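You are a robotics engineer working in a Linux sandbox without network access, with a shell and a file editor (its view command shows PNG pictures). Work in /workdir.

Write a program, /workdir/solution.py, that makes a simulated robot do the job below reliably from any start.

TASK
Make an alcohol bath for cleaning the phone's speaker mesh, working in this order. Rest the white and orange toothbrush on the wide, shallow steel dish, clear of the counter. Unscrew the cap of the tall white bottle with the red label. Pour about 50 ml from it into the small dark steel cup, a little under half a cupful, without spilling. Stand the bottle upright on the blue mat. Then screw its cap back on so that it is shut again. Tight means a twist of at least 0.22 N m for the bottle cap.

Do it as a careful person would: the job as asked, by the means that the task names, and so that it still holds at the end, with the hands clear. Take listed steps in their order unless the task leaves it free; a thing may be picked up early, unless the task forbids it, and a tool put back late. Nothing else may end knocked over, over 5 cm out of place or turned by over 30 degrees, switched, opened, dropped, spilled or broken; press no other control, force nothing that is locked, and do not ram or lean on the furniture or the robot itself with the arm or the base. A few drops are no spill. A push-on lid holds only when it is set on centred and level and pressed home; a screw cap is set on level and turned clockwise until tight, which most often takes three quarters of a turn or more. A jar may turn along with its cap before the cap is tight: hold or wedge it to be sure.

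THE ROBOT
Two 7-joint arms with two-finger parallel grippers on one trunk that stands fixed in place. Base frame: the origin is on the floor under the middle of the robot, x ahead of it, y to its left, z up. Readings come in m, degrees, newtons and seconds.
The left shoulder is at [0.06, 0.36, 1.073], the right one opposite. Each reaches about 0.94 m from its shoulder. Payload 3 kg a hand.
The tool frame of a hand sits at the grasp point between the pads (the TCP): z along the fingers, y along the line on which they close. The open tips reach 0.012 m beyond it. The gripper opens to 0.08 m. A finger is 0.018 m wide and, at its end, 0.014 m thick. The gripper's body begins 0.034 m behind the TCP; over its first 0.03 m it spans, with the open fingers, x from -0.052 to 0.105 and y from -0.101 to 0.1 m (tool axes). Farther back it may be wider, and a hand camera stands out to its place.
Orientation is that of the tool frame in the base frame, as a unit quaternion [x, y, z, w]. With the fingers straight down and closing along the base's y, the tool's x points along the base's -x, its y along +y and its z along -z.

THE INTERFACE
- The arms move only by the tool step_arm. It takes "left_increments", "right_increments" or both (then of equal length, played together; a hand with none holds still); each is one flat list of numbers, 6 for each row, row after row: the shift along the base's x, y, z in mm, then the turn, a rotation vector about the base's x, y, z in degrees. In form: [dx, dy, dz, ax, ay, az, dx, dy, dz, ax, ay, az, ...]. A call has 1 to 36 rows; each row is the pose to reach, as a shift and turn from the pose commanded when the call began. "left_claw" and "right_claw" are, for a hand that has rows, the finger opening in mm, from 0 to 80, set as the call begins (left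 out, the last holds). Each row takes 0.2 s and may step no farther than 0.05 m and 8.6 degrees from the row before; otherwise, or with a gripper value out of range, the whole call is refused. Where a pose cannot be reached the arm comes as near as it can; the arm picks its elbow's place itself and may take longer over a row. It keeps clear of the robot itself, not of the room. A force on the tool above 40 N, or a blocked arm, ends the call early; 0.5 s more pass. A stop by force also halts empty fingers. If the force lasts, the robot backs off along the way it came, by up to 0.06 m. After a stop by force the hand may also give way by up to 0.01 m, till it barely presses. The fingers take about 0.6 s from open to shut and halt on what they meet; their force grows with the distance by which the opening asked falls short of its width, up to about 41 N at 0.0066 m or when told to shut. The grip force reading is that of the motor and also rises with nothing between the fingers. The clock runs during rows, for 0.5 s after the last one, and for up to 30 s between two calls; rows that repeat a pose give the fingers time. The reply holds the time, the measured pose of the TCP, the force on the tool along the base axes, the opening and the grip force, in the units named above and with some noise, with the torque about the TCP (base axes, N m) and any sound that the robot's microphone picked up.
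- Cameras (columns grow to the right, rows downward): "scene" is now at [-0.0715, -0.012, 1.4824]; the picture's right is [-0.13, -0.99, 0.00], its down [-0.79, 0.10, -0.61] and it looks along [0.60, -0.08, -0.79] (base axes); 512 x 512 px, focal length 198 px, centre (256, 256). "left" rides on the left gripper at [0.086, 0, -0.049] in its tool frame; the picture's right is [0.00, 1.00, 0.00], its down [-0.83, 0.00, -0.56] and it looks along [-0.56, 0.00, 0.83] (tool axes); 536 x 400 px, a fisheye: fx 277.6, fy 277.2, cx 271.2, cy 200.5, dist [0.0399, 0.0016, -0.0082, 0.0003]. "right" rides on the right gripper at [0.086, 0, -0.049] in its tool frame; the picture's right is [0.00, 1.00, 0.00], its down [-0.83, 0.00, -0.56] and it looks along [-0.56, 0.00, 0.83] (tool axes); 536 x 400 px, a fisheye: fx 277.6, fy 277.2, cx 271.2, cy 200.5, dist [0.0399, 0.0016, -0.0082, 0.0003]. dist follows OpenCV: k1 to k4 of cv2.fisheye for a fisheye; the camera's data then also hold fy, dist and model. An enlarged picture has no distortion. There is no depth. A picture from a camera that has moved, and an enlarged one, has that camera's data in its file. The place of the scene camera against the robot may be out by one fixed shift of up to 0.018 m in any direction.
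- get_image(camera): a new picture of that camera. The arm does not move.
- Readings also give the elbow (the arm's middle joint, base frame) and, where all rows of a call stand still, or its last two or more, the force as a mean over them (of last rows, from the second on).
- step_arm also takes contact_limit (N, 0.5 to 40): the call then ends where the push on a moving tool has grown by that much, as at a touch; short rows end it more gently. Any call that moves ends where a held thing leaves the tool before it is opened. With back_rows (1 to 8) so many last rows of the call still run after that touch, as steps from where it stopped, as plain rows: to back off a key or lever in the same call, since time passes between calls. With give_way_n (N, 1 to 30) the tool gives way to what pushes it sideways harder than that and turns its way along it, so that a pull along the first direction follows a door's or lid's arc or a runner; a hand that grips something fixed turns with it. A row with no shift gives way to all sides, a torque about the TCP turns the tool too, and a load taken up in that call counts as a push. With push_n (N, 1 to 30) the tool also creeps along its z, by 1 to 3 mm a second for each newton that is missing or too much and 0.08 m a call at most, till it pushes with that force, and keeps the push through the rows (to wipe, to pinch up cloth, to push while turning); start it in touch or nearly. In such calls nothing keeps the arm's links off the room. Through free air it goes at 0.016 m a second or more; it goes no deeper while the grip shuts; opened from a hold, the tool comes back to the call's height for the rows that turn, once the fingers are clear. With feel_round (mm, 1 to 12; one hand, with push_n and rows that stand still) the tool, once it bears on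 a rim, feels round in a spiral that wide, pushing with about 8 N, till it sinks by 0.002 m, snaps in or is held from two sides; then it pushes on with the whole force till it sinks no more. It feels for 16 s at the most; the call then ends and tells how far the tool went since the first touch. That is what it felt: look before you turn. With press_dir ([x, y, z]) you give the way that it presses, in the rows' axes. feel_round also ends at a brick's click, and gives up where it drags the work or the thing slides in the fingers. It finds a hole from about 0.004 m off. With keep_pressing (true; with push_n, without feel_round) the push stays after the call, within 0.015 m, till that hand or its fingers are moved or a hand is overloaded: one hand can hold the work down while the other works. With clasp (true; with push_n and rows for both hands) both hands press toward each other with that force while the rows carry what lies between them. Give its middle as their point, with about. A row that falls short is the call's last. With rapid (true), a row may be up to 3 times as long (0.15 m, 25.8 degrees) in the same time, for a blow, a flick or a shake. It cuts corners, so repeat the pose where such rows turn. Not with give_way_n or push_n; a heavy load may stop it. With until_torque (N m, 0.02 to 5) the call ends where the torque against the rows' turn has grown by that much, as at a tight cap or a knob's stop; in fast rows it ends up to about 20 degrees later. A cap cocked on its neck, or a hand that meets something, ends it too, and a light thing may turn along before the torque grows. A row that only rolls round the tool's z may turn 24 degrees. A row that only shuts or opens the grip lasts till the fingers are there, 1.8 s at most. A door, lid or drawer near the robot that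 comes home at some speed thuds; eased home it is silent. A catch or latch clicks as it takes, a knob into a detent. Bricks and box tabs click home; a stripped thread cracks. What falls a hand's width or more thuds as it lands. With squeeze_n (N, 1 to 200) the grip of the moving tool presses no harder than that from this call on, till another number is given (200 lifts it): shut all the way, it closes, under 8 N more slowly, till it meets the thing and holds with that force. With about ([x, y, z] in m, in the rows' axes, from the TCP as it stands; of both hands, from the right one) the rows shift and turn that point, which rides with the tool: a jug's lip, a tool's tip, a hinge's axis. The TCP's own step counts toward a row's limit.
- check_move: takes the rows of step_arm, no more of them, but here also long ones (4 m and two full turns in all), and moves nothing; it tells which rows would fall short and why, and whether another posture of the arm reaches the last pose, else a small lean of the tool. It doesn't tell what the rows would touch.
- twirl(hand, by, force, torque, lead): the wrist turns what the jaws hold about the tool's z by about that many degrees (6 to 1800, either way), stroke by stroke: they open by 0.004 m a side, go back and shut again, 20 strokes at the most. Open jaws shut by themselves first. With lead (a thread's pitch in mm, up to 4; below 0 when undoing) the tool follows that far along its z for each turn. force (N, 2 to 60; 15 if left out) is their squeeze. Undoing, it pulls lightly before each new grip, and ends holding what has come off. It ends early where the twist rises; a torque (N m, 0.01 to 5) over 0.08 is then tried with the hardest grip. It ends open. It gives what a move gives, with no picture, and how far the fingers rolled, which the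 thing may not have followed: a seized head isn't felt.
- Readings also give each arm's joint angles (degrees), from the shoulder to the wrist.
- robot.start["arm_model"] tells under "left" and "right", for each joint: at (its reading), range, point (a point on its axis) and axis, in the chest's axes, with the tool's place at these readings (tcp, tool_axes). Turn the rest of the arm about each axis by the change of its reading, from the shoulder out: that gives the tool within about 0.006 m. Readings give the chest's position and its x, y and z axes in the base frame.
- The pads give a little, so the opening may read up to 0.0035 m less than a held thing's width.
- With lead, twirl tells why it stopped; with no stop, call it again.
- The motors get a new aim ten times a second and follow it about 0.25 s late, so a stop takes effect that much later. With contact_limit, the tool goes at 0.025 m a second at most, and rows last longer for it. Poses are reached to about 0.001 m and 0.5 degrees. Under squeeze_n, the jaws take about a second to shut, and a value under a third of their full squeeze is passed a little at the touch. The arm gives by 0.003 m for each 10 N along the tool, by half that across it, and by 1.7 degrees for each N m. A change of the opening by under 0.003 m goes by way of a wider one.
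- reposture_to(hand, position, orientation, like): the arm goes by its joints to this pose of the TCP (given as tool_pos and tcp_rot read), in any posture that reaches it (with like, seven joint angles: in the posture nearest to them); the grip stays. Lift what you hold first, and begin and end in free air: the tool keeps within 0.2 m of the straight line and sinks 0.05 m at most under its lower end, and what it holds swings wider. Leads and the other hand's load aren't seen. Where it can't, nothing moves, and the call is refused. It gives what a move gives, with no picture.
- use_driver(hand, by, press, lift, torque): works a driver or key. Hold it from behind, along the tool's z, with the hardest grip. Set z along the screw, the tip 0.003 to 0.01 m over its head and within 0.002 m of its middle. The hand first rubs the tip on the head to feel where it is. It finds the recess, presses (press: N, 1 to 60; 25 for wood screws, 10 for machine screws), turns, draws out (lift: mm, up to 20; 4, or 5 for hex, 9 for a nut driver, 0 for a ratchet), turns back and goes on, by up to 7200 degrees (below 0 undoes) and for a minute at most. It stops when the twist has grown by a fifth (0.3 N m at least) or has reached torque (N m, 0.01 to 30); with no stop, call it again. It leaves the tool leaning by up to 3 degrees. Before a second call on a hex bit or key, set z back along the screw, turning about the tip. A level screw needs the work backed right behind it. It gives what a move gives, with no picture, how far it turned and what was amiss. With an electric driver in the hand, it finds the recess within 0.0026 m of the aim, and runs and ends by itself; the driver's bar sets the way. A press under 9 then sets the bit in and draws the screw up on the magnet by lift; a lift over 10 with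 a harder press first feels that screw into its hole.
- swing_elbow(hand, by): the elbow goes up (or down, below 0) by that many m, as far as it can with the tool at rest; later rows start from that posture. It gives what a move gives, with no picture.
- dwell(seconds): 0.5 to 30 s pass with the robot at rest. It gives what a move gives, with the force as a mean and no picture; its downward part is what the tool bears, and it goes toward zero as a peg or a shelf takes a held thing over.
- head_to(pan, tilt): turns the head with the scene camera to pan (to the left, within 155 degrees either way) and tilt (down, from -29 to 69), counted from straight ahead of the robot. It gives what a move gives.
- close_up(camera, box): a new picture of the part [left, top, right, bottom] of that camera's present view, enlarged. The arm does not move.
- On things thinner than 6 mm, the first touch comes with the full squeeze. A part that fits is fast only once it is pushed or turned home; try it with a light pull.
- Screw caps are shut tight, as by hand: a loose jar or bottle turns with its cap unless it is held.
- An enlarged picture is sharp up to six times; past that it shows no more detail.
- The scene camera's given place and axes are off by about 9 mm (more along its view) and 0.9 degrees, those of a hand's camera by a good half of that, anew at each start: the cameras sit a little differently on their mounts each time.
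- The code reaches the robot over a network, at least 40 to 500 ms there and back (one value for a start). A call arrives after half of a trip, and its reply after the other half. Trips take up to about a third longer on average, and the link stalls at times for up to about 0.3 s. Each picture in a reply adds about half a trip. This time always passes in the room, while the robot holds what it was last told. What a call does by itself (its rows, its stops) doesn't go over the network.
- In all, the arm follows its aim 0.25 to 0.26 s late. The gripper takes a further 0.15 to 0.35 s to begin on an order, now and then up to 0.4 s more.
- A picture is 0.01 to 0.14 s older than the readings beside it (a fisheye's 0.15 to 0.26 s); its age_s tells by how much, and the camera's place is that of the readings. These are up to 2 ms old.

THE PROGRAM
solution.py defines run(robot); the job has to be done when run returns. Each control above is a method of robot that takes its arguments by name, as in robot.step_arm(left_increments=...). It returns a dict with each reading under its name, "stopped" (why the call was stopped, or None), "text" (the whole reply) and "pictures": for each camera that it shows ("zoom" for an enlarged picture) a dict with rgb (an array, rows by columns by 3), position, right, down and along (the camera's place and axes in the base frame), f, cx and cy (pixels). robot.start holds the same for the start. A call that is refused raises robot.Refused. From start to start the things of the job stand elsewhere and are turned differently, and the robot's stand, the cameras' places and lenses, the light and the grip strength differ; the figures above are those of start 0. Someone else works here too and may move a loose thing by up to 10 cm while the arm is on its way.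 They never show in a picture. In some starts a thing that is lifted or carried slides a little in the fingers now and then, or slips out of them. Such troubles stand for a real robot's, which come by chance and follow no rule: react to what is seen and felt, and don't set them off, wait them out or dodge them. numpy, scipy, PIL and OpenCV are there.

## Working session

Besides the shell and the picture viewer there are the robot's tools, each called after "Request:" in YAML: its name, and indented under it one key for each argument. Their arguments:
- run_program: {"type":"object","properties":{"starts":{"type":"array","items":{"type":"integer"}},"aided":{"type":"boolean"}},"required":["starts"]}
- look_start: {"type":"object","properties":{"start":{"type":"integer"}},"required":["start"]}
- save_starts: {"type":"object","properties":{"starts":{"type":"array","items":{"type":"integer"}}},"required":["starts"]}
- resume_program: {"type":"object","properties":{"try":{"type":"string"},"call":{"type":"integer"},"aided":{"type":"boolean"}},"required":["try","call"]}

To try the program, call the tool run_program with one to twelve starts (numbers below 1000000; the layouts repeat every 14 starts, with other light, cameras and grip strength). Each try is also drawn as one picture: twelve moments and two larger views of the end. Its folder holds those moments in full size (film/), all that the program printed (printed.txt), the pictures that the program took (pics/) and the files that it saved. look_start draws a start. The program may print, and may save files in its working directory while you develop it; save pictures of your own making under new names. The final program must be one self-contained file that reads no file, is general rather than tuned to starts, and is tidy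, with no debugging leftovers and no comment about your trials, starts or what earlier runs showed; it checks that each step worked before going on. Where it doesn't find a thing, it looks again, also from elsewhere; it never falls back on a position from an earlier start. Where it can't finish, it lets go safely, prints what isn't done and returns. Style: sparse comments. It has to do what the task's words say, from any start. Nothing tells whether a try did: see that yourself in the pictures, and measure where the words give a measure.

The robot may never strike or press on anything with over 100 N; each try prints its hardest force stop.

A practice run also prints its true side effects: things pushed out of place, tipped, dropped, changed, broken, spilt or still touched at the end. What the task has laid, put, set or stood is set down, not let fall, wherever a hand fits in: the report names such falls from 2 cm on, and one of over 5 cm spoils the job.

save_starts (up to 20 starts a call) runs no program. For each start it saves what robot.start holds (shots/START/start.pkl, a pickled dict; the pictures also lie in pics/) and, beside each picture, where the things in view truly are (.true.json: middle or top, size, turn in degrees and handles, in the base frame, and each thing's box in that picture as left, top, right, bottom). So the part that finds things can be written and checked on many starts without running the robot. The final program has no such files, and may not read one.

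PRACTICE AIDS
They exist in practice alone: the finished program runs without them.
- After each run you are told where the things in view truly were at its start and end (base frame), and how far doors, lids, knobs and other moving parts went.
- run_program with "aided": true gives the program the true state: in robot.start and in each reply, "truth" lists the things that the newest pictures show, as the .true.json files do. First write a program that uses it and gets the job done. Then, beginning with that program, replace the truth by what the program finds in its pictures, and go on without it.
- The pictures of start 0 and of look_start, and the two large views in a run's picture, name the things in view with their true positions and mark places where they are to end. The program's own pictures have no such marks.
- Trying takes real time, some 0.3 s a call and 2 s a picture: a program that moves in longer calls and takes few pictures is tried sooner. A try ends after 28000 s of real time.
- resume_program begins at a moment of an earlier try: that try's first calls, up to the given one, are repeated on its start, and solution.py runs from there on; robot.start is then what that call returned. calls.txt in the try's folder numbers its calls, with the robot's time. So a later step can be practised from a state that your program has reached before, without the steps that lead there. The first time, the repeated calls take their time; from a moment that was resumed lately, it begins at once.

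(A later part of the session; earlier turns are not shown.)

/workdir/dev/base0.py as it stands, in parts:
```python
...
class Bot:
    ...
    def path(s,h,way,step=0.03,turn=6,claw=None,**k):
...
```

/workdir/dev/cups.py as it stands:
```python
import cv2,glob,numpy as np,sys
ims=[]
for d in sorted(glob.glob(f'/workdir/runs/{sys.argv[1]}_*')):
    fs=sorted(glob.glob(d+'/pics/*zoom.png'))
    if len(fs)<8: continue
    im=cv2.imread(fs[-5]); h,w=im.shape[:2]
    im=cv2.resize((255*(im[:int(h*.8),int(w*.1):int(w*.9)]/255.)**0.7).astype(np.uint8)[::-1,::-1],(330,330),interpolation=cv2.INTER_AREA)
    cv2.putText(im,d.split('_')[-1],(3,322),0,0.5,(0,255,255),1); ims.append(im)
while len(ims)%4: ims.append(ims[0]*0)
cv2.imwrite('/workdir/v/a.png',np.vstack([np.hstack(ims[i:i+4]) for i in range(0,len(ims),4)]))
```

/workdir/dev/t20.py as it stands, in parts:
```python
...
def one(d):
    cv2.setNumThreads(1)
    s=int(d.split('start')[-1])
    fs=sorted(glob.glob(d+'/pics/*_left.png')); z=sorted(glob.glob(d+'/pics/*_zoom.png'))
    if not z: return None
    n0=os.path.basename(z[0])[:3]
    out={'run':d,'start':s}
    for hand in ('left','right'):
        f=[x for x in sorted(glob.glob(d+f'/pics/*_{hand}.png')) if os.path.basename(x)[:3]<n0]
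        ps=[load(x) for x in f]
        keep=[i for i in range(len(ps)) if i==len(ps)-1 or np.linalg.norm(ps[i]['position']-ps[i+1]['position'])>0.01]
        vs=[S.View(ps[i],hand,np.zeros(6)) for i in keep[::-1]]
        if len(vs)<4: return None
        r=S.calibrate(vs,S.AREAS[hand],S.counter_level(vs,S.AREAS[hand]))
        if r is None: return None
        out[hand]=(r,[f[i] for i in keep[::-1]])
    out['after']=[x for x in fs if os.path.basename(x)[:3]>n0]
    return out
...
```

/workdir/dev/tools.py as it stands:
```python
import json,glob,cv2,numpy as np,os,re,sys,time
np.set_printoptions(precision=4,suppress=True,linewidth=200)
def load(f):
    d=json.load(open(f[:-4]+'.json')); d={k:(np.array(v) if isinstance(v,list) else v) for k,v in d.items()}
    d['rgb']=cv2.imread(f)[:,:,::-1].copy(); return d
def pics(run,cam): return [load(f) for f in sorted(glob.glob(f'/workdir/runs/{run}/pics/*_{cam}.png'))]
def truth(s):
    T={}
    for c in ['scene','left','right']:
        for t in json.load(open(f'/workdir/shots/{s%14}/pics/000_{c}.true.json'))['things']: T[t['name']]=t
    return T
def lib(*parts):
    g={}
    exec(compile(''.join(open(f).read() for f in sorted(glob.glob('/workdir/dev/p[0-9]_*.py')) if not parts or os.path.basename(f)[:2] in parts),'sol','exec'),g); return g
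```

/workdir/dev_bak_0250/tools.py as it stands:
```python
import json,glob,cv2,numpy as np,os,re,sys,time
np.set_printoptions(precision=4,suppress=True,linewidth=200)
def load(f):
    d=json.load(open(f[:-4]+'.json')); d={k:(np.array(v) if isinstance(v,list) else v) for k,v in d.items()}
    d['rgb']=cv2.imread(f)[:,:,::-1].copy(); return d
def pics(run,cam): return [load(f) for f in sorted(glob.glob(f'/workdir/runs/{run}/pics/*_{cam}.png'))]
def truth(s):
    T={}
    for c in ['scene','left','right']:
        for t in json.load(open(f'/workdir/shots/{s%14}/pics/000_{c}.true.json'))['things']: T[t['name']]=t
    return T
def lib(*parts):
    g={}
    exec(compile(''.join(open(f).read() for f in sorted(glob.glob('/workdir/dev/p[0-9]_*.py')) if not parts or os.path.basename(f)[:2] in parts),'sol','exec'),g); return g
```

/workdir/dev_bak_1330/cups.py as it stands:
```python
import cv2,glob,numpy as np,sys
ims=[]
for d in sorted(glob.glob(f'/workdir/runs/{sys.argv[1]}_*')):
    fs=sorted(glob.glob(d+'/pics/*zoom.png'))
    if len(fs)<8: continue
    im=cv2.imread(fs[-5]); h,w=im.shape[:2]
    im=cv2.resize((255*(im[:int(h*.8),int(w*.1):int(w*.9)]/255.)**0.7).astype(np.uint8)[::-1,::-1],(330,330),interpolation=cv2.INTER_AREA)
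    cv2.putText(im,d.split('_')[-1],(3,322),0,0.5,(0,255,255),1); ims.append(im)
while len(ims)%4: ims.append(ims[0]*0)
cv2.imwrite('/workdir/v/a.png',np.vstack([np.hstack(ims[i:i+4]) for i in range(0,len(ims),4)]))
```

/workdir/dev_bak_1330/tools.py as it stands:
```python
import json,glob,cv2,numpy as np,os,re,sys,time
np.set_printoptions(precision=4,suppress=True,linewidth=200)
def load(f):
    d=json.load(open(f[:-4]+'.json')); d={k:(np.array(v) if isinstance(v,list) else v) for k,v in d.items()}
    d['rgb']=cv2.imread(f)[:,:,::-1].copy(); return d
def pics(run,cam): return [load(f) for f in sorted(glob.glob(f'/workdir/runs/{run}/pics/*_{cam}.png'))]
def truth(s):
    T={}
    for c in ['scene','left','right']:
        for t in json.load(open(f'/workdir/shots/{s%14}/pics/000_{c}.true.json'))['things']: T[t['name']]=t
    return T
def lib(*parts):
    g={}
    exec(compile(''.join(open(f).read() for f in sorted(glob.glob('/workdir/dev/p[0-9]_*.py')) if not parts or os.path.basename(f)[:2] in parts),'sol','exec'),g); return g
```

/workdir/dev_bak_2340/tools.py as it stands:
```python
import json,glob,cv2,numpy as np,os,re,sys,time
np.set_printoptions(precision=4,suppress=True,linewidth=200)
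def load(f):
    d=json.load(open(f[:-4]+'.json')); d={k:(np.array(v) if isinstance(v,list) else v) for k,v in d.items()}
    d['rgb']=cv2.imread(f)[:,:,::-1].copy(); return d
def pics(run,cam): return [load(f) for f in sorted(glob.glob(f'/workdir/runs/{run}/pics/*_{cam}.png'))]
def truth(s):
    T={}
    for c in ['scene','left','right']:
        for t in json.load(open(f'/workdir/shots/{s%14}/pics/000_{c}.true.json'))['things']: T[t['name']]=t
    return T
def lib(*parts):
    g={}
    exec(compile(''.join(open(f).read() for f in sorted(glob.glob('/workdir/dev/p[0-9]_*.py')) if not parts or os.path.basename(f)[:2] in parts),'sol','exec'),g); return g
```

Request:
run_program:
  starts: [531,540,541,542,543,544,545,546,547,548,549,550]

```text
start 531: the program ran to its end; ended at 779 s after 279 calls; force stops 0; side effects: none; picture: runs/041_start531/film.png
truly, at the start (base frame, m): toothbrush middle [0.456, 0.033, 0.809], turned -113.0 degrees; steel parts dish middle [0.75, 0.11, 0.821], turned -90.0 degrees; alcohol bottle middle [0.495, -0.188, 0.893], turned 132.0 degrees; steel rinse cup middle [0.521, -0.449, 0.826], turned 175.0 degrees; silicone repair mat middle [0.528, 0.137, 0.802], turned -90.0 degrees; bottle cap middle [0.495, -0.188, 0.98], turned 132.0 degrees; red lead middle [0.626, -0.298, 0.805]; black wrapper middle [0.587, -0.199, 0.8]; pry pick middle [0.521, 0.243, 0.802], turned -80.0 degrees; battery pack middle [0.676, -0.326, 0.815], turned -37.0 degrees; sim tray middle [0.621, 0.136, 0.803], turned -100.0 degrees; microfibre cloth middle [0.588, -0.124, 0.805]; camera module middle [0.625, -0.149, 0.806], turned -115.0 degrees; phone back cover middle [0.63, 0.223, 0.808], turned 94.0 degrees; pink swivel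 cap middle [0.655, 0.123, 0.808], turned to -0.0 degrees (shut 0.0, open 360.0); short lead middle [0.682, -0.283, 0.803]
truly, at the end (base frame, m): toothbrush middle [0.788, 0.094, 0.839], turned 163.0 degrees; steel parts dish middle [0.75, 0.11, 0.821], turned -90.0 degrees; alcohol bottle middle [0.526, 0.135, 0.895], turned 148.0 degrees; steel rinse cup middle [0.521, -0.449, 0.826], turned 175.0 degrees; silicone repair mat middle [0.528, 0.137, 0.802], turned -90.0 degrees; bottle cap middle [0.526, 0.135, 0.982], turned 124.0 degrees; sim tray middle [0.621, 0.136, 0.803], turned -100.0 degrees; sim card middle [0.621, 0.137, 0.803], turned -101.0 degrees; pink screwdriver middle [0.648, 0.068, 0.806], turned 83.0 degrees; pink swivel cap middle [0.655, 0.123, 0.808], turned to 0.0 degrees (shut 0.0, open 360.0); pry pick middle [0.521, 0.243, 0.802], turned -80.0 degrees; glue tube middle [0.658, -0.049, 0.809], turned -165.0 degrees; tape roll middle [0.708, 0.004, 0.816], turned -31.0 degrees; phone back cover middle [0.63, 0.223, 0.808], turned 94.0 degrees; microfibre cloth middle [0.588, -0.124, 0.805]; old battery middle [0.64, -0.132, 0.802], turned -124.0 degrees
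truly, parts that move: pink swivel cap turns from 0 (shut) to 360 (open) degrees: -0 at the start, -0 to -0 on the way, 0 at the end
Done: the cup holds about 53 ml.

start 540: the program ran to its end; ended at 685 s after 267 calls; force stops 0; side effects: none; picture: runs/041_start540/film.png
truly, at the start (base frame, m): toothbrush middle [0.506, 0.033, 0.809], turned -113.0 degrees; steel parts dish middle [0.8, 0.11, 0.821], turned -90.0 degrees; alcohol bottle middle [0.516, -0.173, 0.893], turned -114.0 degrees; steel rinse cup middle [0.494, -0.304, 0.826], turned 15.0 degrees; silicone repair mat middle [0.578, 0.137, 0.802], turned -90.0 degrees; bottle cap middle [0.516, -0.173, 0.98], turned -114.0 degrees; sim tray middle [0.671, 0.136, 0.803], turned -100.0 degrees; pink swivel cap middle [0.705, 0.123, 0.808], turned to -0.0 degrees (shut 0.0, open 360.0); sim card middle [0.671, 0.137, 0.803], turned -101.0 degrees; pink screwdriver middle [0.698, 0.068, 0.806], turned 83.0 degrees; phone back cover middle [0.68, 0.223, 0.808], turned 94.0 degrees; pry pick middle [0.571, 0.243, 0.802], turned -80.0 degrees; tape roll middle [0.758, 0.004, 0.816], turned -31.0 degrees; glue tube middle [0.708, -0.049, 0.809], turned -165.0 degrees; black wrapper middle [0.637, -0.199, 0.8]; red lead middle [0.676, -0.298, 0.805]
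truly, at the end (base frame, m): toothbrush middle [0.832, 0.097, 0.836], turned 165.0 degrees; steel parts dish middle [0.8, 0.11, 0.821], turned -90.0 degrees; alcohol bottle middle [0.577, 0.132, 0.895], turned -95.0 degrees; steel rinse cup middle [0.494, -0.304, 0.826], turned 15.0 degrees; silicone repair mat middle [0.578, 0.137, 0.802], turned -90.0 degrees; bottle cap middle [0.577, 0.132, 0.982], turned -140.0 degrees; sim tray middle [0.671, 0.136, 0.803], turned -99.0 degrees; pink screwdriver middle [0.698, 0.068, 0.806], turned 83.0 degrees; sim card middle [0.671, 0.137, 0.803], turned -101.0 degrees; pink swivel cap middle [0.705, 0.123, 0.808], turned to 0.0 degrees (shut 0.0, open 360.0); glue tube middle [0.708, -0.049, 0.809], turned -165.0 degrees; pry pick middle [0.571, 0.243, 0.802], turned -80.0 degrees; tape roll middle [0.758, 0.004, 0.816], turned -31.0 degrees; phone back cover middle [0.68, 0.223, 0.808], turned 94.0 degrees; microfibre cloth middle [0.638, -0.124, 0.805]; opened phone middle [0.519, 0.39, 0.81], turned -80.0 degrees
truly, parts that move: pink swivel cap turns from 0 (shut) to 360 (open) degrees: -0 at the start, -0 to -0 on the way, 0 at the end
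Done: the cup holds about 52 ml.

start 541: the program ran to its end; ended at 728 s after 288 calls; force stops 0; side effects: none; picture: runs/041_start541/film.png
truly, at the start (base frame, m): toothbrush middle [0.556, 0.033, 0.809], turned -113.0 degrees; steel parts dish middle [0.85, 0.11, 0.821], turned -90.0 degrees; alcohol bottle middle [0.571, -0.182, 0.893], turned 39.0 degrees; steel rinse cup middle [0.588, -0.412, 0.826], turned -75.0 degrees; silicone repair mat middle [0.628, 0.137, 0.802], turned -90.0 degrees; bottle cap middle [0.571, -0.182, 0.98], turned 39.0 degrees; pry pick middle [0.621, 0.243, 0.802], turned -80.0 degrees; sim tray middle [0.721, 0.136, 0.803], turned -100.0 degrees; phone back cover middle [0.73, 0.223, 0.808], turned 94.0 degrees; pink swivel cap middle [0.755, 0.123, 0.808], turned to -0.0 degrees (shut 0.0, open 360.0); pink screwdriver middle [0.748, 0.068, 0.806], turned 83.0 degrees; opened phone middle [0.569, 0.39, 0.811], turned -80.0 degrees; used display pouch middle [0.668, 0.387, 0.806], turned 169.0 degrees; black wrapper middle [0.687, -0.199, 0.8]; red lead middle [0.726, -0.298, 0.805]; main board middle [0.6, -0.53, 0.801], turned -78.0 degrees
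truly, at the end (base frame, m): toothbrush middle [0.891, 0.098, 0.839], turned 165.0 degrees; steel parts dish middle [0.85, 0.11, 0.821], turned -90.0 degrees; alcohol bottle middle [0.627, 0.134, 0.895], turned 70.0 degrees; steel rinse cup middle [0.588, -0.412, 0.826], turned -75.0 degrees; silicone repair mat middle [0.628, 0.137, 0.802], turned -90.0 degrees; bottle cap middle [0.627, 0.134, 0.982], turned -129.0 degrees; sim tray middle [0.721, 0.136, 0.803], turned -99.0 degrees; pink screwdriver middle [0.748, 0.068, 0.806], turned 83.0 degrees; sim card middle [0.721, 0.137, 0.803], turned -101.0 degrees; pink swivel cap middle [0.755, 0.123, 0.808], turned to 0.0 degrees (shut 0.0, open 360.0); glue tube middle [0.758, -0.049, 0.809], turned -165.0 degrees; pry pick middle [0.621, 0.243, 0.802], turned -80.0 degrees; tape roll middle [0.808, 0.004, 0.816], turned -31.0 degrees; phone back cover middle [0.73, 0.223, 0.808], turned 94.0 degrees; microfibre cloth middle [0.688, -0.124, 0.805]; opened phone middle [0.569, 0.39, 0.81], turned -80.0 degrees
truly, parts that move: pink swivel cap turns from 0 (shut) to 360 (open) degrees: -0 at the start, -0 to -0 on the way, 0 at the end
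Done: the cup holds about 48 ml.

start 542: the program ran to its end; ended at 642 s after 253 calls; force stops 0; side effects: none; picture: runs/041_start542/film.png
truly, at the start (base frame, m): toothbrush middle [0.556, 0.033, 0.809], turned -113.0 degrees; steel parts dish middle [0.85, 0.11, 0.821], turned -90.0 degrees; alcohol bottle middle [0.597, -0.227, 0.893], turned 112.0 degrees; steel rinse cup middle [0.538, -0.451, 0.826], turned 113.0 degrees; silicone repair mat middle [0.628, 0.137, 0.802], turned -90.0 degrees; bottle cap middle [0.597, -0.227, 0.98], turned 112.0 degrees; main board middle [0.6, -0.53, 0.801], turned -78.0 degrees; sim tray middle [0.721, 0.136, 0.803], turned -100.0 degrees; pink screwdriver middle [0.748, 0.068, 0.806], turned 83.0 degrees
truly, at the end (base frame, m): toothbrush middle [0.882, 0.097, 0.837], turned 166.0 degrees; steel parts dish middle [0.85, 0.11, 0.821], turned -90.0 degrees; alcohol bottle middle [0.627, 0.138, 0.895], turned 143.0 degrees; steel rinse cup middle [0.538, -0.451, 0.826], turned 113.0 degrees; silicone repair mat middle [0.628, 0.137, 0.802], turned -90.0 degrees; bottle cap middle [0.627, 0.138, 0.982], turned -59.0 degrees; sim tray middle [0.721, 0.136, 0.803], turned -100.0 degrees; pink screwdriver middle [0.748, 0.068, 0.806], turned 83.0 degrees; sim card middle [0.721, 0.137, 0.803], turned -101.0 degrees; pink swivel cap middle [0.755, 0.123, 0.808], turned to -0.0 degrees (shut 0.0, open 360.0); glue tube middle [0.758, -0.049, 0.809], turned -165.0 degrees; pry pick middle [0.621, 0.243, 0.802], turned -80.0 degrees; tape roll middle [0.808, 0.004, 0.816], turned -31.0 degrees; phone back cover middle [0.73, 0.223, 0.808], turned 94.0 degrees; microfibre cloth middle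 [0.688, -0.124, 0.805]; opened phone middle [0.569, 0.39, 0.81], turned -80.0 degrees
truly, parts that move: pink swivel cap turns from 0 (shut) to 360 (open) degrees: -0 at the start, -0 to -0 on the way, -0 at the end
Done: the cup holds about 49 ml.

start 543: the program ran to its end; ended at 671 s after 265 calls; force stops 0; side effects: none; picture: runs/041_start543/film.png
truly, at the start (base frame, m): toothbrush middle [0.506, -0.017, 0.809], turned -113.0 degrees; steel parts dish middle [0.8, 0.06, 0.821], turned -90.0 degrees; alcohol bottle middle [0.549, -0.292, 0.893], turned -131.0 degrees; steel rinse cup middle [0.655, -0.516, 0.826], turned 70.0 degrees; silicone repair mat middle [0.578, 0.087, 0.802], turned -90.0 degrees; bottle cap middle [0.549, -0.292, 0.98], turned -131.0 degrees; main board middle [0.55, -0.58, 0.801], turned -78.0 degrees; pink screwdriver middle [0.698, 0.018, 0.806], turned 83.0 degrees; pink swivel cap middle [0.705, 0.073, 0.808], turned to -0.0 degrees (shut 0.0, open 360.0); sim tray middle [0.671, 0.086, 0.803], turned -100.0 degrees; tape roll middle [0.758, -0.046, 0.816], turned -31.0 degrees; glue tube middle [0.708, -0.099, 0.809], turned -165.0 degrees; red lead middle [0.676, -0.348, 0.805]; phone back cover middle [0.68, 0.173, 0.808], turned 94.0 degrees; microfibre cloth middle [0.638, -0.174, 0.805]; pry pick middle [0.571, 0.193, 0.802], turned -80.0 degrees
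truly, at the end (base frame, m): toothbrush middle [0.837, 0.043, 0.839], turned 160.0 degrees; steel parts dish middle [0.8, 0.06, 0.821], turned -90.0 degrees; alcohol bottle middle [0.573, 0.086, 0.895], turned -105.0 degrees; steel rinse cup middle [0.655, -0.516, 0.826], turned 70.0 degrees; silicone repair mat middle [0.578, 0.087, 0.802], turned -90.0 degrees; bottle cap middle [0.573, 0.086, 0.982], turned -129.0 degrees; sim tray middle [0.671, 0.086, 0.803], turned -100.0 degrees; sim card middle [0.671, 0.087, 0.803], turned -101.0 degrees; pink screwdriver middle [0.698, 0.018, 0.806], turned 83.0 degrees; pink swivel cap middle [0.705, 0.073, 0.808], turned to 0.0 degrees (shut 0.0, open 360.0); glue tube middle [0.708, -0.099, 0.809], turned -165.0 degrees; pry pick middle [0.571, 0.193, 0.802], turned -80.0 degrees; tape roll middle [0.758, -0.046, 0.816], turned -31.0 degrees; phone back cover middle [0.68, 0.173, 0.808], turned 94.0 degrees; microfibre cloth middle [0.638, -0.174, 0.805]; opened phone middle [0.519, 0.34, 0.81], turned -80.0 degrees
truly, parts that move: pink swivel cap turns from 0 (shut) to 360 (open) degrees: -0 at the start, -0 to -0 on the way, 0 at the end; third left small parts cabinet drawer slides from 0 (shut) to 125 (open) mm: 0 at the start, 0 to 0 on the way, 0 at the end; second left small parts cabinet drawer slides from 0 (shut) to 125 (open) mm: 0 at the start, 0 to 0 on the way, 0 at the end
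Done: the cup holds about 46 ml.

start 544: the program ran to its end; ended at 708 s after 277 calls; force stops 0; side effects: none; picture: runs/041_start544/film.png
truly, at the start (base frame, m): toothbrush middle [0.506, 0.033, 0.809], turned -113.0 degrees; steel parts dish middle [0.8, 0.11, 0.821], turned -90.0 degrees; alcohol bottle middle [0.517, -0.193, 0.893], turned -111.0 degrees; steel rinse cup middle [0.59, -0.432, 0.826], turned 87.0 degrees; silicone repair mat middle [0.578, 0.137, 0.802], turned -90.0 degrees; bottle cap middle [0.517, -0.193, 0.98], turned -111.0 degrees; pry pick middle [0.571, 0.243, 0.802], turned -80.0 degrees; sim tray middle [0.671, 0.136, 0.803], turned -100.0 degrees; pink screwdriver middle [0.698, 0.068, 0.806], turned 83.0 degrees; phone back cover middle [0.68, 0.223, 0.808], turned 94.0 degrees; glue tube middle [0.708, -0.049, 0.809], turned -165.0 degrees; tape roll middle [0.758, 0.004, 0.816], turned -31.0 degrees
truly, at the end (base frame, m): toothbrush middle [0.833, 0.103, 0.837], turned 164.0 degrees; steel parts dish middle [0.8, 0.11, 0.821], turned -90.0 degrees; alcohol bottle middle [0.578, 0.135, 0.895], turned -92.0 degrees; steel rinse cup middle [0.59, -0.432, 0.826], turned 87.0 degrees; silicone repair mat middle [0.578, 0.137, 0.802], turned -90.0 degrees; bottle cap middle [0.578, 0.135, 0.982], turned -112.0 degrees; sim tray middle [0.671, 0.136, 0.803], turned -100.0 degrees; sim card middle [0.671, 0.137, 0.803], turned -101.0 degrees; pink screwdriver middle [0.698, 0.068, 0.806], turned 83.0 degrees; pink swivel cap middle [0.705, 0.123, 0.808], turned to 0.0 degrees (shut 0.0, open 360.0); glue tube middle [0.708, -0.049, 0.809], turned -165.0 degrees; pry pick middle [0.571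, 0.243, 0.802], turned -80.0 degrees; tape roll middle [0.758, 0.004, 0.816], turned -31.0 degrees; phone back cover middle [0.68, 0.223, 0.808], turned 94.0 degrees; microfibre cloth middle [0.637, -0.125, 0.805]; opened phone middle [0.519, 0.39, 0.81], turned -80.0 degrees
truly, parts that move: pink swivel cap turns from 0 (shut) to 360 (open) degrees: -0 at the start, -0 to -0 on the way, 0 at the end
Done: the cup holds about 50 ml.

start 545: the program ran to its end; ended at 694 s after 267 calls; force stops 0; side effects: none; picture: runs/041_start545/film.png
truly, at the start (base frame, m): toothbrush middle [0.456, 0.033, 0.809], turned -113.0 degrees; steel parts dish middle [0.75, 0.11, 0.821], turned -90.0 degrees; alcohol bottle middle [0.495, -0.188, 0.893], turned 132.0 degrees; steel rinse cup middle [0.521, -0.449, 0.826], turned 175.0 degrees; silicone repair mat middle [0.528, 0.137, 0.802], turned -90.0 degrees; bottle cap middle [0.495, -0.188, 0.98], turned 132.0 degrees; sim tray middle [0.621, 0.136, 0.803], turned -100.0 degrees; pry pick middle [0.521, 0.243, 0.802], turned -80.0 degrees; pink swivel cap middle [0.655, 0.123, 0.808], turned to -0.0 degrees (shut 0.0, open 360.0); pink screwdriver middle [0.648, 0.068, 0.806], turned 83.0 degrees; phone back cover middle [0.63, 0.223, 0.808], turned 94.0 degrees; tape roll middle [0.708, 0.004, 0.816], turned -31.0 degrees; glue tube middle [0.658, -0.049, 0.809], turned -165.0 degrees; black wrapper middle [0.587, -0.199, 0.8]; microfibre cloth middle [0.588, -0.124, 0.805]; red lead middle [0.626, -0.298, 0.805]
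truly, at the end (base frame, m): toothbrush middle [0.79, 0.093, 0.839], turned 163.0 degrees; steel parts dish middle [0.75, 0.11, 0.821], turned -90.0 degrees; alcohol bottle middle [0.524, 0.135, 0.895], turned 146.0 degrees; steel rinse cup middle [0.521, -0.449, 0.826], turned 175.0 degrees; silicone repair mat middle [0.528, 0.137, 0.802], turned -90.0 degrees; bottle cap middle [0.524, 0.135, 0.982], turned 123.0 degrees; sim tray middle [0.621, 0.136, 0.803], turned -100.0 degrees; sim card middle [0.621, 0.137, 0.803], turned -101.0 degrees; pink screwdriver middle [0.648, 0.068, 0.806], turned 83.0 degrees; pink swivel cap middle [0.655, 0.123, 0.808], turned to 0.0 degrees (shut 0.0, open 360.0); pry pick middle [0.521, 0.243, 0.802], turned -80.0 degrees; glue tube middle [0.658, -0.049, 0.809], turned -165.0 degrees; phone back cover middle [0.63, 0.223, 0.808], turned 94.0 degrees; tape roll middle [0.708, 0.004, 0.816], turned -31.0 degrees; microfibre cloth middle [0.588, -0.124, 0.805]; used display pouch middle [0.568, 0.388, 0.805], turned 169.0 degrees
truly, parts that move: pink swivel cap turns from 0 (shut) to 360 (open) degrees: -0 at the start, -0 to -0 on the way, 0 at the end
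Done: the cup holds about 51 ml.

start 546: the program ran to its end; ended at 695 s after 283 calls; force stops 0; side effects: none; picture: runs/041_start546/film.png
truly, at the start (base frame, m): toothbrush middle [0.556, 0.033, 0.809], turned -113.0 degrees; steel parts dish middle [0.85, 0.11, 0.821], turned -90.0 degrees; alcohol bottle middle [0.545, -0.196, 0.893], turned -27.0 degrees; steel rinse cup middle [0.573, -0.346, 0.826], turned -151.0 degrees; silicone repair mat middle [0.628, 0.137, 0.802], turned -90.0 degrees; bottle cap middle [0.545, -0.196, 0.98], turned -27.0 degrees; red lead middle [0.726, -0.298, 0.805]; pry pick middle [0.621, 0.243, 0.802], turned -80.0 degrees; black wrapper middle [0.687, -0.199, 0.8]; main board middle [0.6, -0.53, 0.801], turned -78.0 degrees; battery pack middle [0.775, -0.326, 0.815], turned -37.0 degrees; sim tray middle [0.721, 0.136, 0.803], turned -100.0 degrees; microfibre cloth middle [0.687, -0.125, 0.805]
truly, at the end (base frame, m): toothbrush middle [0.891, 0.095, 0.839], turned 165.0 degrees; steel parts dish middle [0.85, 0.11, 0.821], turned -90.0 degrees; alcohol bottle middle [0.624, 0.134, 0.895], turned -2.0 degrees; steel rinse cup middle [0.573, -0.346, 0.826], turned -151.0 degrees; silicone repair mat middle [0.628, 0.137, 0.802], turned -90.0 degrees; bottle cap middle [0.624, 0.134, 0.982], turned 159.0 degrees; sim tray middle [0.721, 0.136, 0.803], turned -100.0 degrees; sim card middle [0.721, 0.137, 0.803], turned -101.0 degrees; pink screwdriver middle [0.748, 0.068, 0.806], turned 83.0 degrees; pink swivel cap middle [0.755, 0.123, 0.808], turned to 0.0 degrees (shut 0.0, open 360.0); glue tube middle [0.758, -0.049, 0.809], turned -165.0 degrees; pry pick middle [0.621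, 0.243, 0.802], turned -80.0 degrees; tape roll middle [0.808, 0.004, 0.816], turned -31.0 degrees; phone back cover middle [0.73, 0.223, 0.808], turned 94.0 degrees; microfibre cloth middle [0.687, -0.125, 0.805]; opened phone middle [0.569, 0.39, 0.81], turned -80.0 degrees
truly, parts that move: pink swivel cap turns from 0 (shut) to 360 (open) degrees: -0 at the start, -0 to -0 on the way, 0 at the end
Done: the cup holds about 51 ml.

start 547: the program ran to its end; ended at 600 s after 244 calls; force stops 0; side effects: none; picture: runs/041_start547/film.png
truly, at the start (base frame, m): toothbrush middle [0.506, 0.033, 0.809], turned -113.0 degrees; steel parts dish middle [0.8, 0.11, 0.821], turned -90.0 degrees; alcohol bottle middle [0.487, -0.173, 0.893], turned -174.0 degrees; steel rinse cup middle [0.53, -0.338, 0.826], turned 124.0 degrees; silicone repair mat middle [0.578, 0.137, 0.802], turned -90.0 degrees; bottle cap middle [0.487, -0.173, 0.98], turned -174.0 degrees; pry pick middle [0.571, 0.243, 0.802], turned -80.0 degrees; phone back cover middle [0.68, 0.223, 0.808], turned 94.0 degrees; sim tray middle [0.671, 0.136, 0.803], turned -100.0 degrees; pink swivel cap middle [0.705, 0.123, 0.808], turned to -0.0 degrees (shut 0.0, open 360.0); pink screwdriver middle [0.698, 0.068, 0.806], turned 83.0 degrees; used display pouch middle [0.618, 0.387, 0.806], turned 169.0 degrees; opened phone middle [0.519, 0.39, 0.811], turned -80.0 degrees; lens blister middle [0.762, 0.343, 0.802], turned -93.0 degrees; spare camera lens middle [0.767, 0.343, 0.802], turned -93.0 degrees; main board middle [0.55, -0.53, 0.801], turned -78.0 degrees
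truly, at the end (base frame, m): toothbrush middle [0.84, 0.095, 0.839], turned 164.0 degrees; steel parts dish middle [0.8, 0.11, 0.821], turned -90.0 degrees; alcohol bottle middle [0.576, 0.135, 0.895], turned -157.0 degrees; steel rinse cup middle [0.53, -0.338, 0.826], turned 124.0 degrees; silicone repair mat middle [0.578, 0.137, 0.802], turned -90.0 degrees; bottle cap middle [0.576, 0.135, 0.982], turned 164.0 degrees; sim tray middle [0.671, 0.136, 0.803], turned -99.0 degrees; pink screwdriver middle [0.698, 0.068, 0.806], turned 83.0 degrees; sim card middle [0.671, 0.137, 0.803], turned -101.0 degrees; pink swivel cap middle [0.705, 0.123, 0.808], turned to 0.0 degrees (shut 0.0, open 360.0); glue tube middle [0.708, -0.049, 0.809], turned -165.0 degrees; pry pick middle [0.571, 0.243, 0.802], turned -80.0 degrees; tape roll middle [0.758, 0.004, 0.816], turned -31.0 degrees; phone back cover middle [0.68, 0.223, 0.808], turned 94.0 degrees; microfibre cloth middle [0.638, -0.124, 0.805]; opened phone middle [0.519, 0.39, 0.81], turned -80.0 degrees
truly, parts that move: pink swivel cap turns from 0 (shut) to 360 (open) degrees: -0 at the start, -0 to -0 on the way, 0 at the end
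Done: the cup holds about 49 ml.

start 548: the program ran to its end; ended at 684 s after 243 calls; force stops 0; side effects: none; picture: runs/041_start548/film.png
truly, at the start (base frame, m): toothbrush middle [0.506, 0.033, 0.809], turned -113.0 degrees; steel parts dish middle [0.8, 0.11, 0.821], turned -90.0 degrees; alcohol bottle middle [0.519, -0.372, 0.893], turned 136.0 degrees; steel rinse cup middle [0.679, -0.454, 0.826], turned -33.0 degrees; silicone repair mat middle [0.578, 0.137, 0.802], turned -90.0 degrees; bottle cap middle [0.519, -0.372, 0.98], turned 136.0 degrees; pink screwdriver middle [0.698, 0.068, 0.806], turned 83.0 degrees; glue tube middle [0.708, -0.049, 0.809], turned -165.0 degrees; microfibre cloth middle [0.637, -0.125, 0.805]; sim tray middle [0.671, 0.136, 0.803], turned -100.0 degrees; tape roll middle [0.758, 0.004, 0.816], turned -31.0 degrees; camera module middle [0.675, -0.149, 0.806], turned -115.0 degrees; old battery middle [0.69, -0.132, 0.802], turned -124.0 degrees
truly, at the end (base frame, m): toothbrush middle [0.84, 0.094, 0.839], turned 164.0 degrees; steel parts dish middle [0.8, 0.11, 0.821], turned -90.0 degrees; alcohol bottle middle [0.576, 0.136, 0.895], turned 165.0 degrees; steel rinse cup middle [0.679, -0.454, 0.826], turned -33.0 degrees; silicone repair mat middle [0.578, 0.137, 0.802], turned -90.0 degrees; bottle cap middle [0.576, 0.136, 0.982], turned 144.0 degrees; sim tray middle [0.671, 0.136, 0.803], turned -100.0 degrees; sim card middle [0.671, 0.137, 0.803], turned -101.0 degrees; pink screwdriver middle [0.698, 0.068, 0.806], turned 83.0 degrees; pink swivel cap middle [0.705, 0.123, 0.808], turned to 0.0 degrees (shut 0.0, open 360.0); glue tube middle [0.708, -0.049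, 0.809], turned -165.0 degrees; pry pick middle [0.571, 0.243, 0.802], turned -80.0 degrees; tape roll middle [0.758, 0.004, 0.816], turned -31.0 degrees; phone back cover middle [0.68, 0.223, 0.808], turned 94.0 degrees; microfibre cloth middle [0.637, -0.125, 0.805]; opened phone middle [0.519, 0.39, 0.81], turned -80.0 degrees
truly, parts that move: pink swivel cap turns from 0 (shut) to 360 (open) degrees: -0 at the start, -0 to -0 on the way, 0 at the end; third left small parts cabinet drawer slides from 0 (shut) to 125 (open) mm: 0 at the start, 0 to 0 on the way, 0 at the end; second left small parts cabinet drawer slides from 0 (shut) to 125 (open) mm: 0 at the start, 0 to 0 on the way, 0 at the end; bottom left small parts cabinet drawer slides from 0 (shut) to 125 (open) mm: 0 at the start, 0 to 0 on the way, 0 at the end
Done: the cup holds about 49 ml.

start 549: the program ran to its end; ended at 757 s after 272 calls; force stops 0; side effects: none; picture: runs/041_start549/film.png
truly, at the start (base frame, m): toothbrush middle [0.556, -0.017, 0.809], turned -113.0 degrees; steel parts dish middle [0.85, 0.06, 0.821], turned -90.0 degrees; alcohol bottle middle [0.621, -0.279, 0.893], turned 34.0 degrees; steel rinse cup middle [0.684, -0.479, 0.826], turned 179.0 degrees; silicone repair mat middle [0.628, 0.087, 0.802], turned -90.0 degrees; bottle cap middle [0.621, -0.279, 0.98], turned 34.0 degrees; red lead middle [0.726, -0.348, 0.805]; black wrapper middle [0.687, -0.249, 0.8]; battery pack middle [0.776, -0.376, 0.815], turned -37.0 degrees; pry pick middle [0.621, 0.193, 0.802], turned -80.0 degrees; microfibre cloth middle [0.688, -0.174, 0.805]; short lead middle [0.782, -0.333, 0.803]; main board middle [0.6, -0.58, 0.801],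 turned -78.0 degrees; sim tray middle [0.721, 0.086, 0.803], turned -100.0 degrees; old battery middle [0.74, -0.182, 0.802], turned -124.0 degrees; pink swivel cap middle [0.755, 0.073, 0.808], turned to -0.0 degrees (shut 0.0, open 360.0)
truly, at the end (base frame, m): toothbrush middle [0.884, 0.047, 0.837], turned 162.0 degrees; steel parts dish middle [0.85, 0.06, 0.821], turned -90.0 degrees; alcohol bottle middle [0.612, 0.102, 0.895], turned 63.0 degrees; steel rinse cup middle [0.684, -0.479, 0.826], turned 179.0 degrees; silicone repair mat middle [0.628, 0.087, 0.802], turned -90.0 degrees; bottle cap middle [0.612, 0.102, 0.982], turned -137.0 degrees; sim tray middle [0.721, 0.086, 0.803], turned -99.0 degrees; sim card middle [0.721, 0.087, 0.803], turned -101.0 degrees; pink screwdriver middle [0.748, 0.018, 0.806], turned 83.0 degrees; pink swivel cap middle [0.755, 0.073, 0.808], turned to 0.0 degrees (shut 0.0, open 360.0); pry pick middle [0.621, 0.193, 0.802], turned -80.0 degrees; phone back cover middle [0.73, 0.173, 0.808], turned 94.0 degrees; glue tube middle [0.758, -0.099, 0.809], turned -165.0 degrees; opened phone middle [0.569, 0.34, 0.81], turned -80.0 degrees; tape roll middle [0.808, -0.046, 0.816], turned -31.0 degrees; microfibre cloth middle [0.688, -0.174, 0.805]
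truly, parts that move: pink swivel cap turns from 0 (shut) to 360 (open) degrees: -0 at the start, -0 to -0 on the way, 0 at the end; green swivel cap turns from 0 (shut) to 360 (open) degrees: 0 at the start, 0 to 0 on the way, 0 at the end
Done: the cup holds about 47 ml.

start 550: the program ran to its end; ended at 771 s after 279 calls; force stops 0; side effects: none; picture: runs/041_start550/film.png
truly, at the start (base frame, m): toothbrush middle [0.506, 0.033, 0.809], turned -113.0 degrees; steel parts dish middle [0.8, 0.11, 0.821], turned -90.0 degrees; alcohol bottle middle [0.535, -0.125, 0.893], turned 84.0 degrees; steel rinse cup middle [0.517, -0.384, 0.826], turned -152.0 degrees; silicone repair mat middle [0.578, 0.137, 0.802], turned -90.0 degrees; bottle cap middle [0.535, -0.125, 0.98], turned 84.0 degrees; pink swivel cap middle [0.705, 0.123, 0.808], turned to -0.0 degrees (shut 0.0, open 360.0); sim tray middle [0.671, 0.136, 0.803], turned -100.0 degrees; pink screwdriver middle [0.698, 0.068, 0.806], turned 83.0 degrees; phone back cover middle [0.68, 0.223, 0.808], turned 94.0 degrees; pry pick middle [0.571, 0.243, 0.802], turned -80.0 degrees; tape roll middle [0.758, 0.004, 0.816], turned -31.0 degrees; speaker mesh middle [0.517, -0.384, 0.805], turned -152.0 degrees; glue tube middle [0.708, -0.049, 0.809], turned -165.0 degrees; red lead middle [0.676, -0.298, 0.805]; battery pack middle [0.726, -0.326, 0.815], turned -37.0 degrees
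truly, at the end (base frame, m): toothbrush middle [0.828, 0.1, 0.836], turned 165.0 degrees; steel parts dish middle [0.8, 0.11, 0.821], turned -90.0 degrees; alcohol bottle middle [0.578, 0.143, 0.895], turned 101.0 degrees; steel rinse cup middle [0.517, -0.384, 0.826], turned -152.0 degrees; silicone repair mat middle [0.578, 0.137, 0.802], turned -90.0 degrees; bottle cap middle [0.578, 0.143, 0.982], turned 76.0 degrees; sim tray middle [0.672, 0.136, 0.803], turned -99.0 degrees; sim card middle [0.671, 0.137, 0.803], turned -101.0 degrees; pink screwdriver middle [0.698, 0.068, 0.806], turned 84.0 degrees; pink swivel cap middle [0.705, 0.123, 0.808], turned to 0.0 degrees (shut 0.0, open 360.0); glue tube middle [0.708, -0.049, 0.809], turned -165.0 degrees; pry pick middle [0.572, 0.243, 0.802], turned -80.0 degrees; tape roll middle [0.758, 0.004, 0.816], turned -31.0 degrees; phone back cover middle [0.68, 0.223, 0.808], turned 94.0 degrees; microfibre cloth middle [0.638, -0.124, 0.805]; opened phone middle [0.519, 0.39, 0.81], turned -80.0 degrees
truly, parts that move: pink swivel cap turns from 0 (shut) to 360 (open) degrees: -0 at the start, -0 to -0 on the way, 0 at the end
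Done: the cup holds about 51 ml.
```

```bash
cd /workdir; python3 dev/cups.py 041; ls runs/041_start546/film; python3 - <<'E'
import sys; sys.path.insert(0,'dev')
from tools import *
ims=[]
for d in sorted(glob.glob('runs/041_*')):
    c=np.array(truth(int(d.split('start')[-1]))['steel parts dish']['centre'])
    fs=sorted(glob.glob(d+'/pics/*_left.png'))
    ps=[np.array(json.load(open(f[:-4]+'.json'))['position']) for f in fs]
    near=[i for i,p in enumerate(ps[:25]) if np.linalg.norm(p[:2]-c[:2])<0.1 and p[2]<1.0]
    im=cv2.imread(fs[near[-1]+2])[50:330,105:435].copy()
    cv2.putText(im,d.split('_')[-1],(3,272),0,0.5,(0,255,255),1); ims.append(im)
cv2.imwrite('v/b.png',np.vstack([np.hstack(ims[i:i+4]) for i in range(0,12,4)]))
E
```

```text
00_0s.png
01_30s.png
02_54s.png
03_83s.png
04_110s.png
05_140s.png
06_197s.png
07_249s.png
08_354s.png
09_442s.png
10_573s.png
11_695s.png
```

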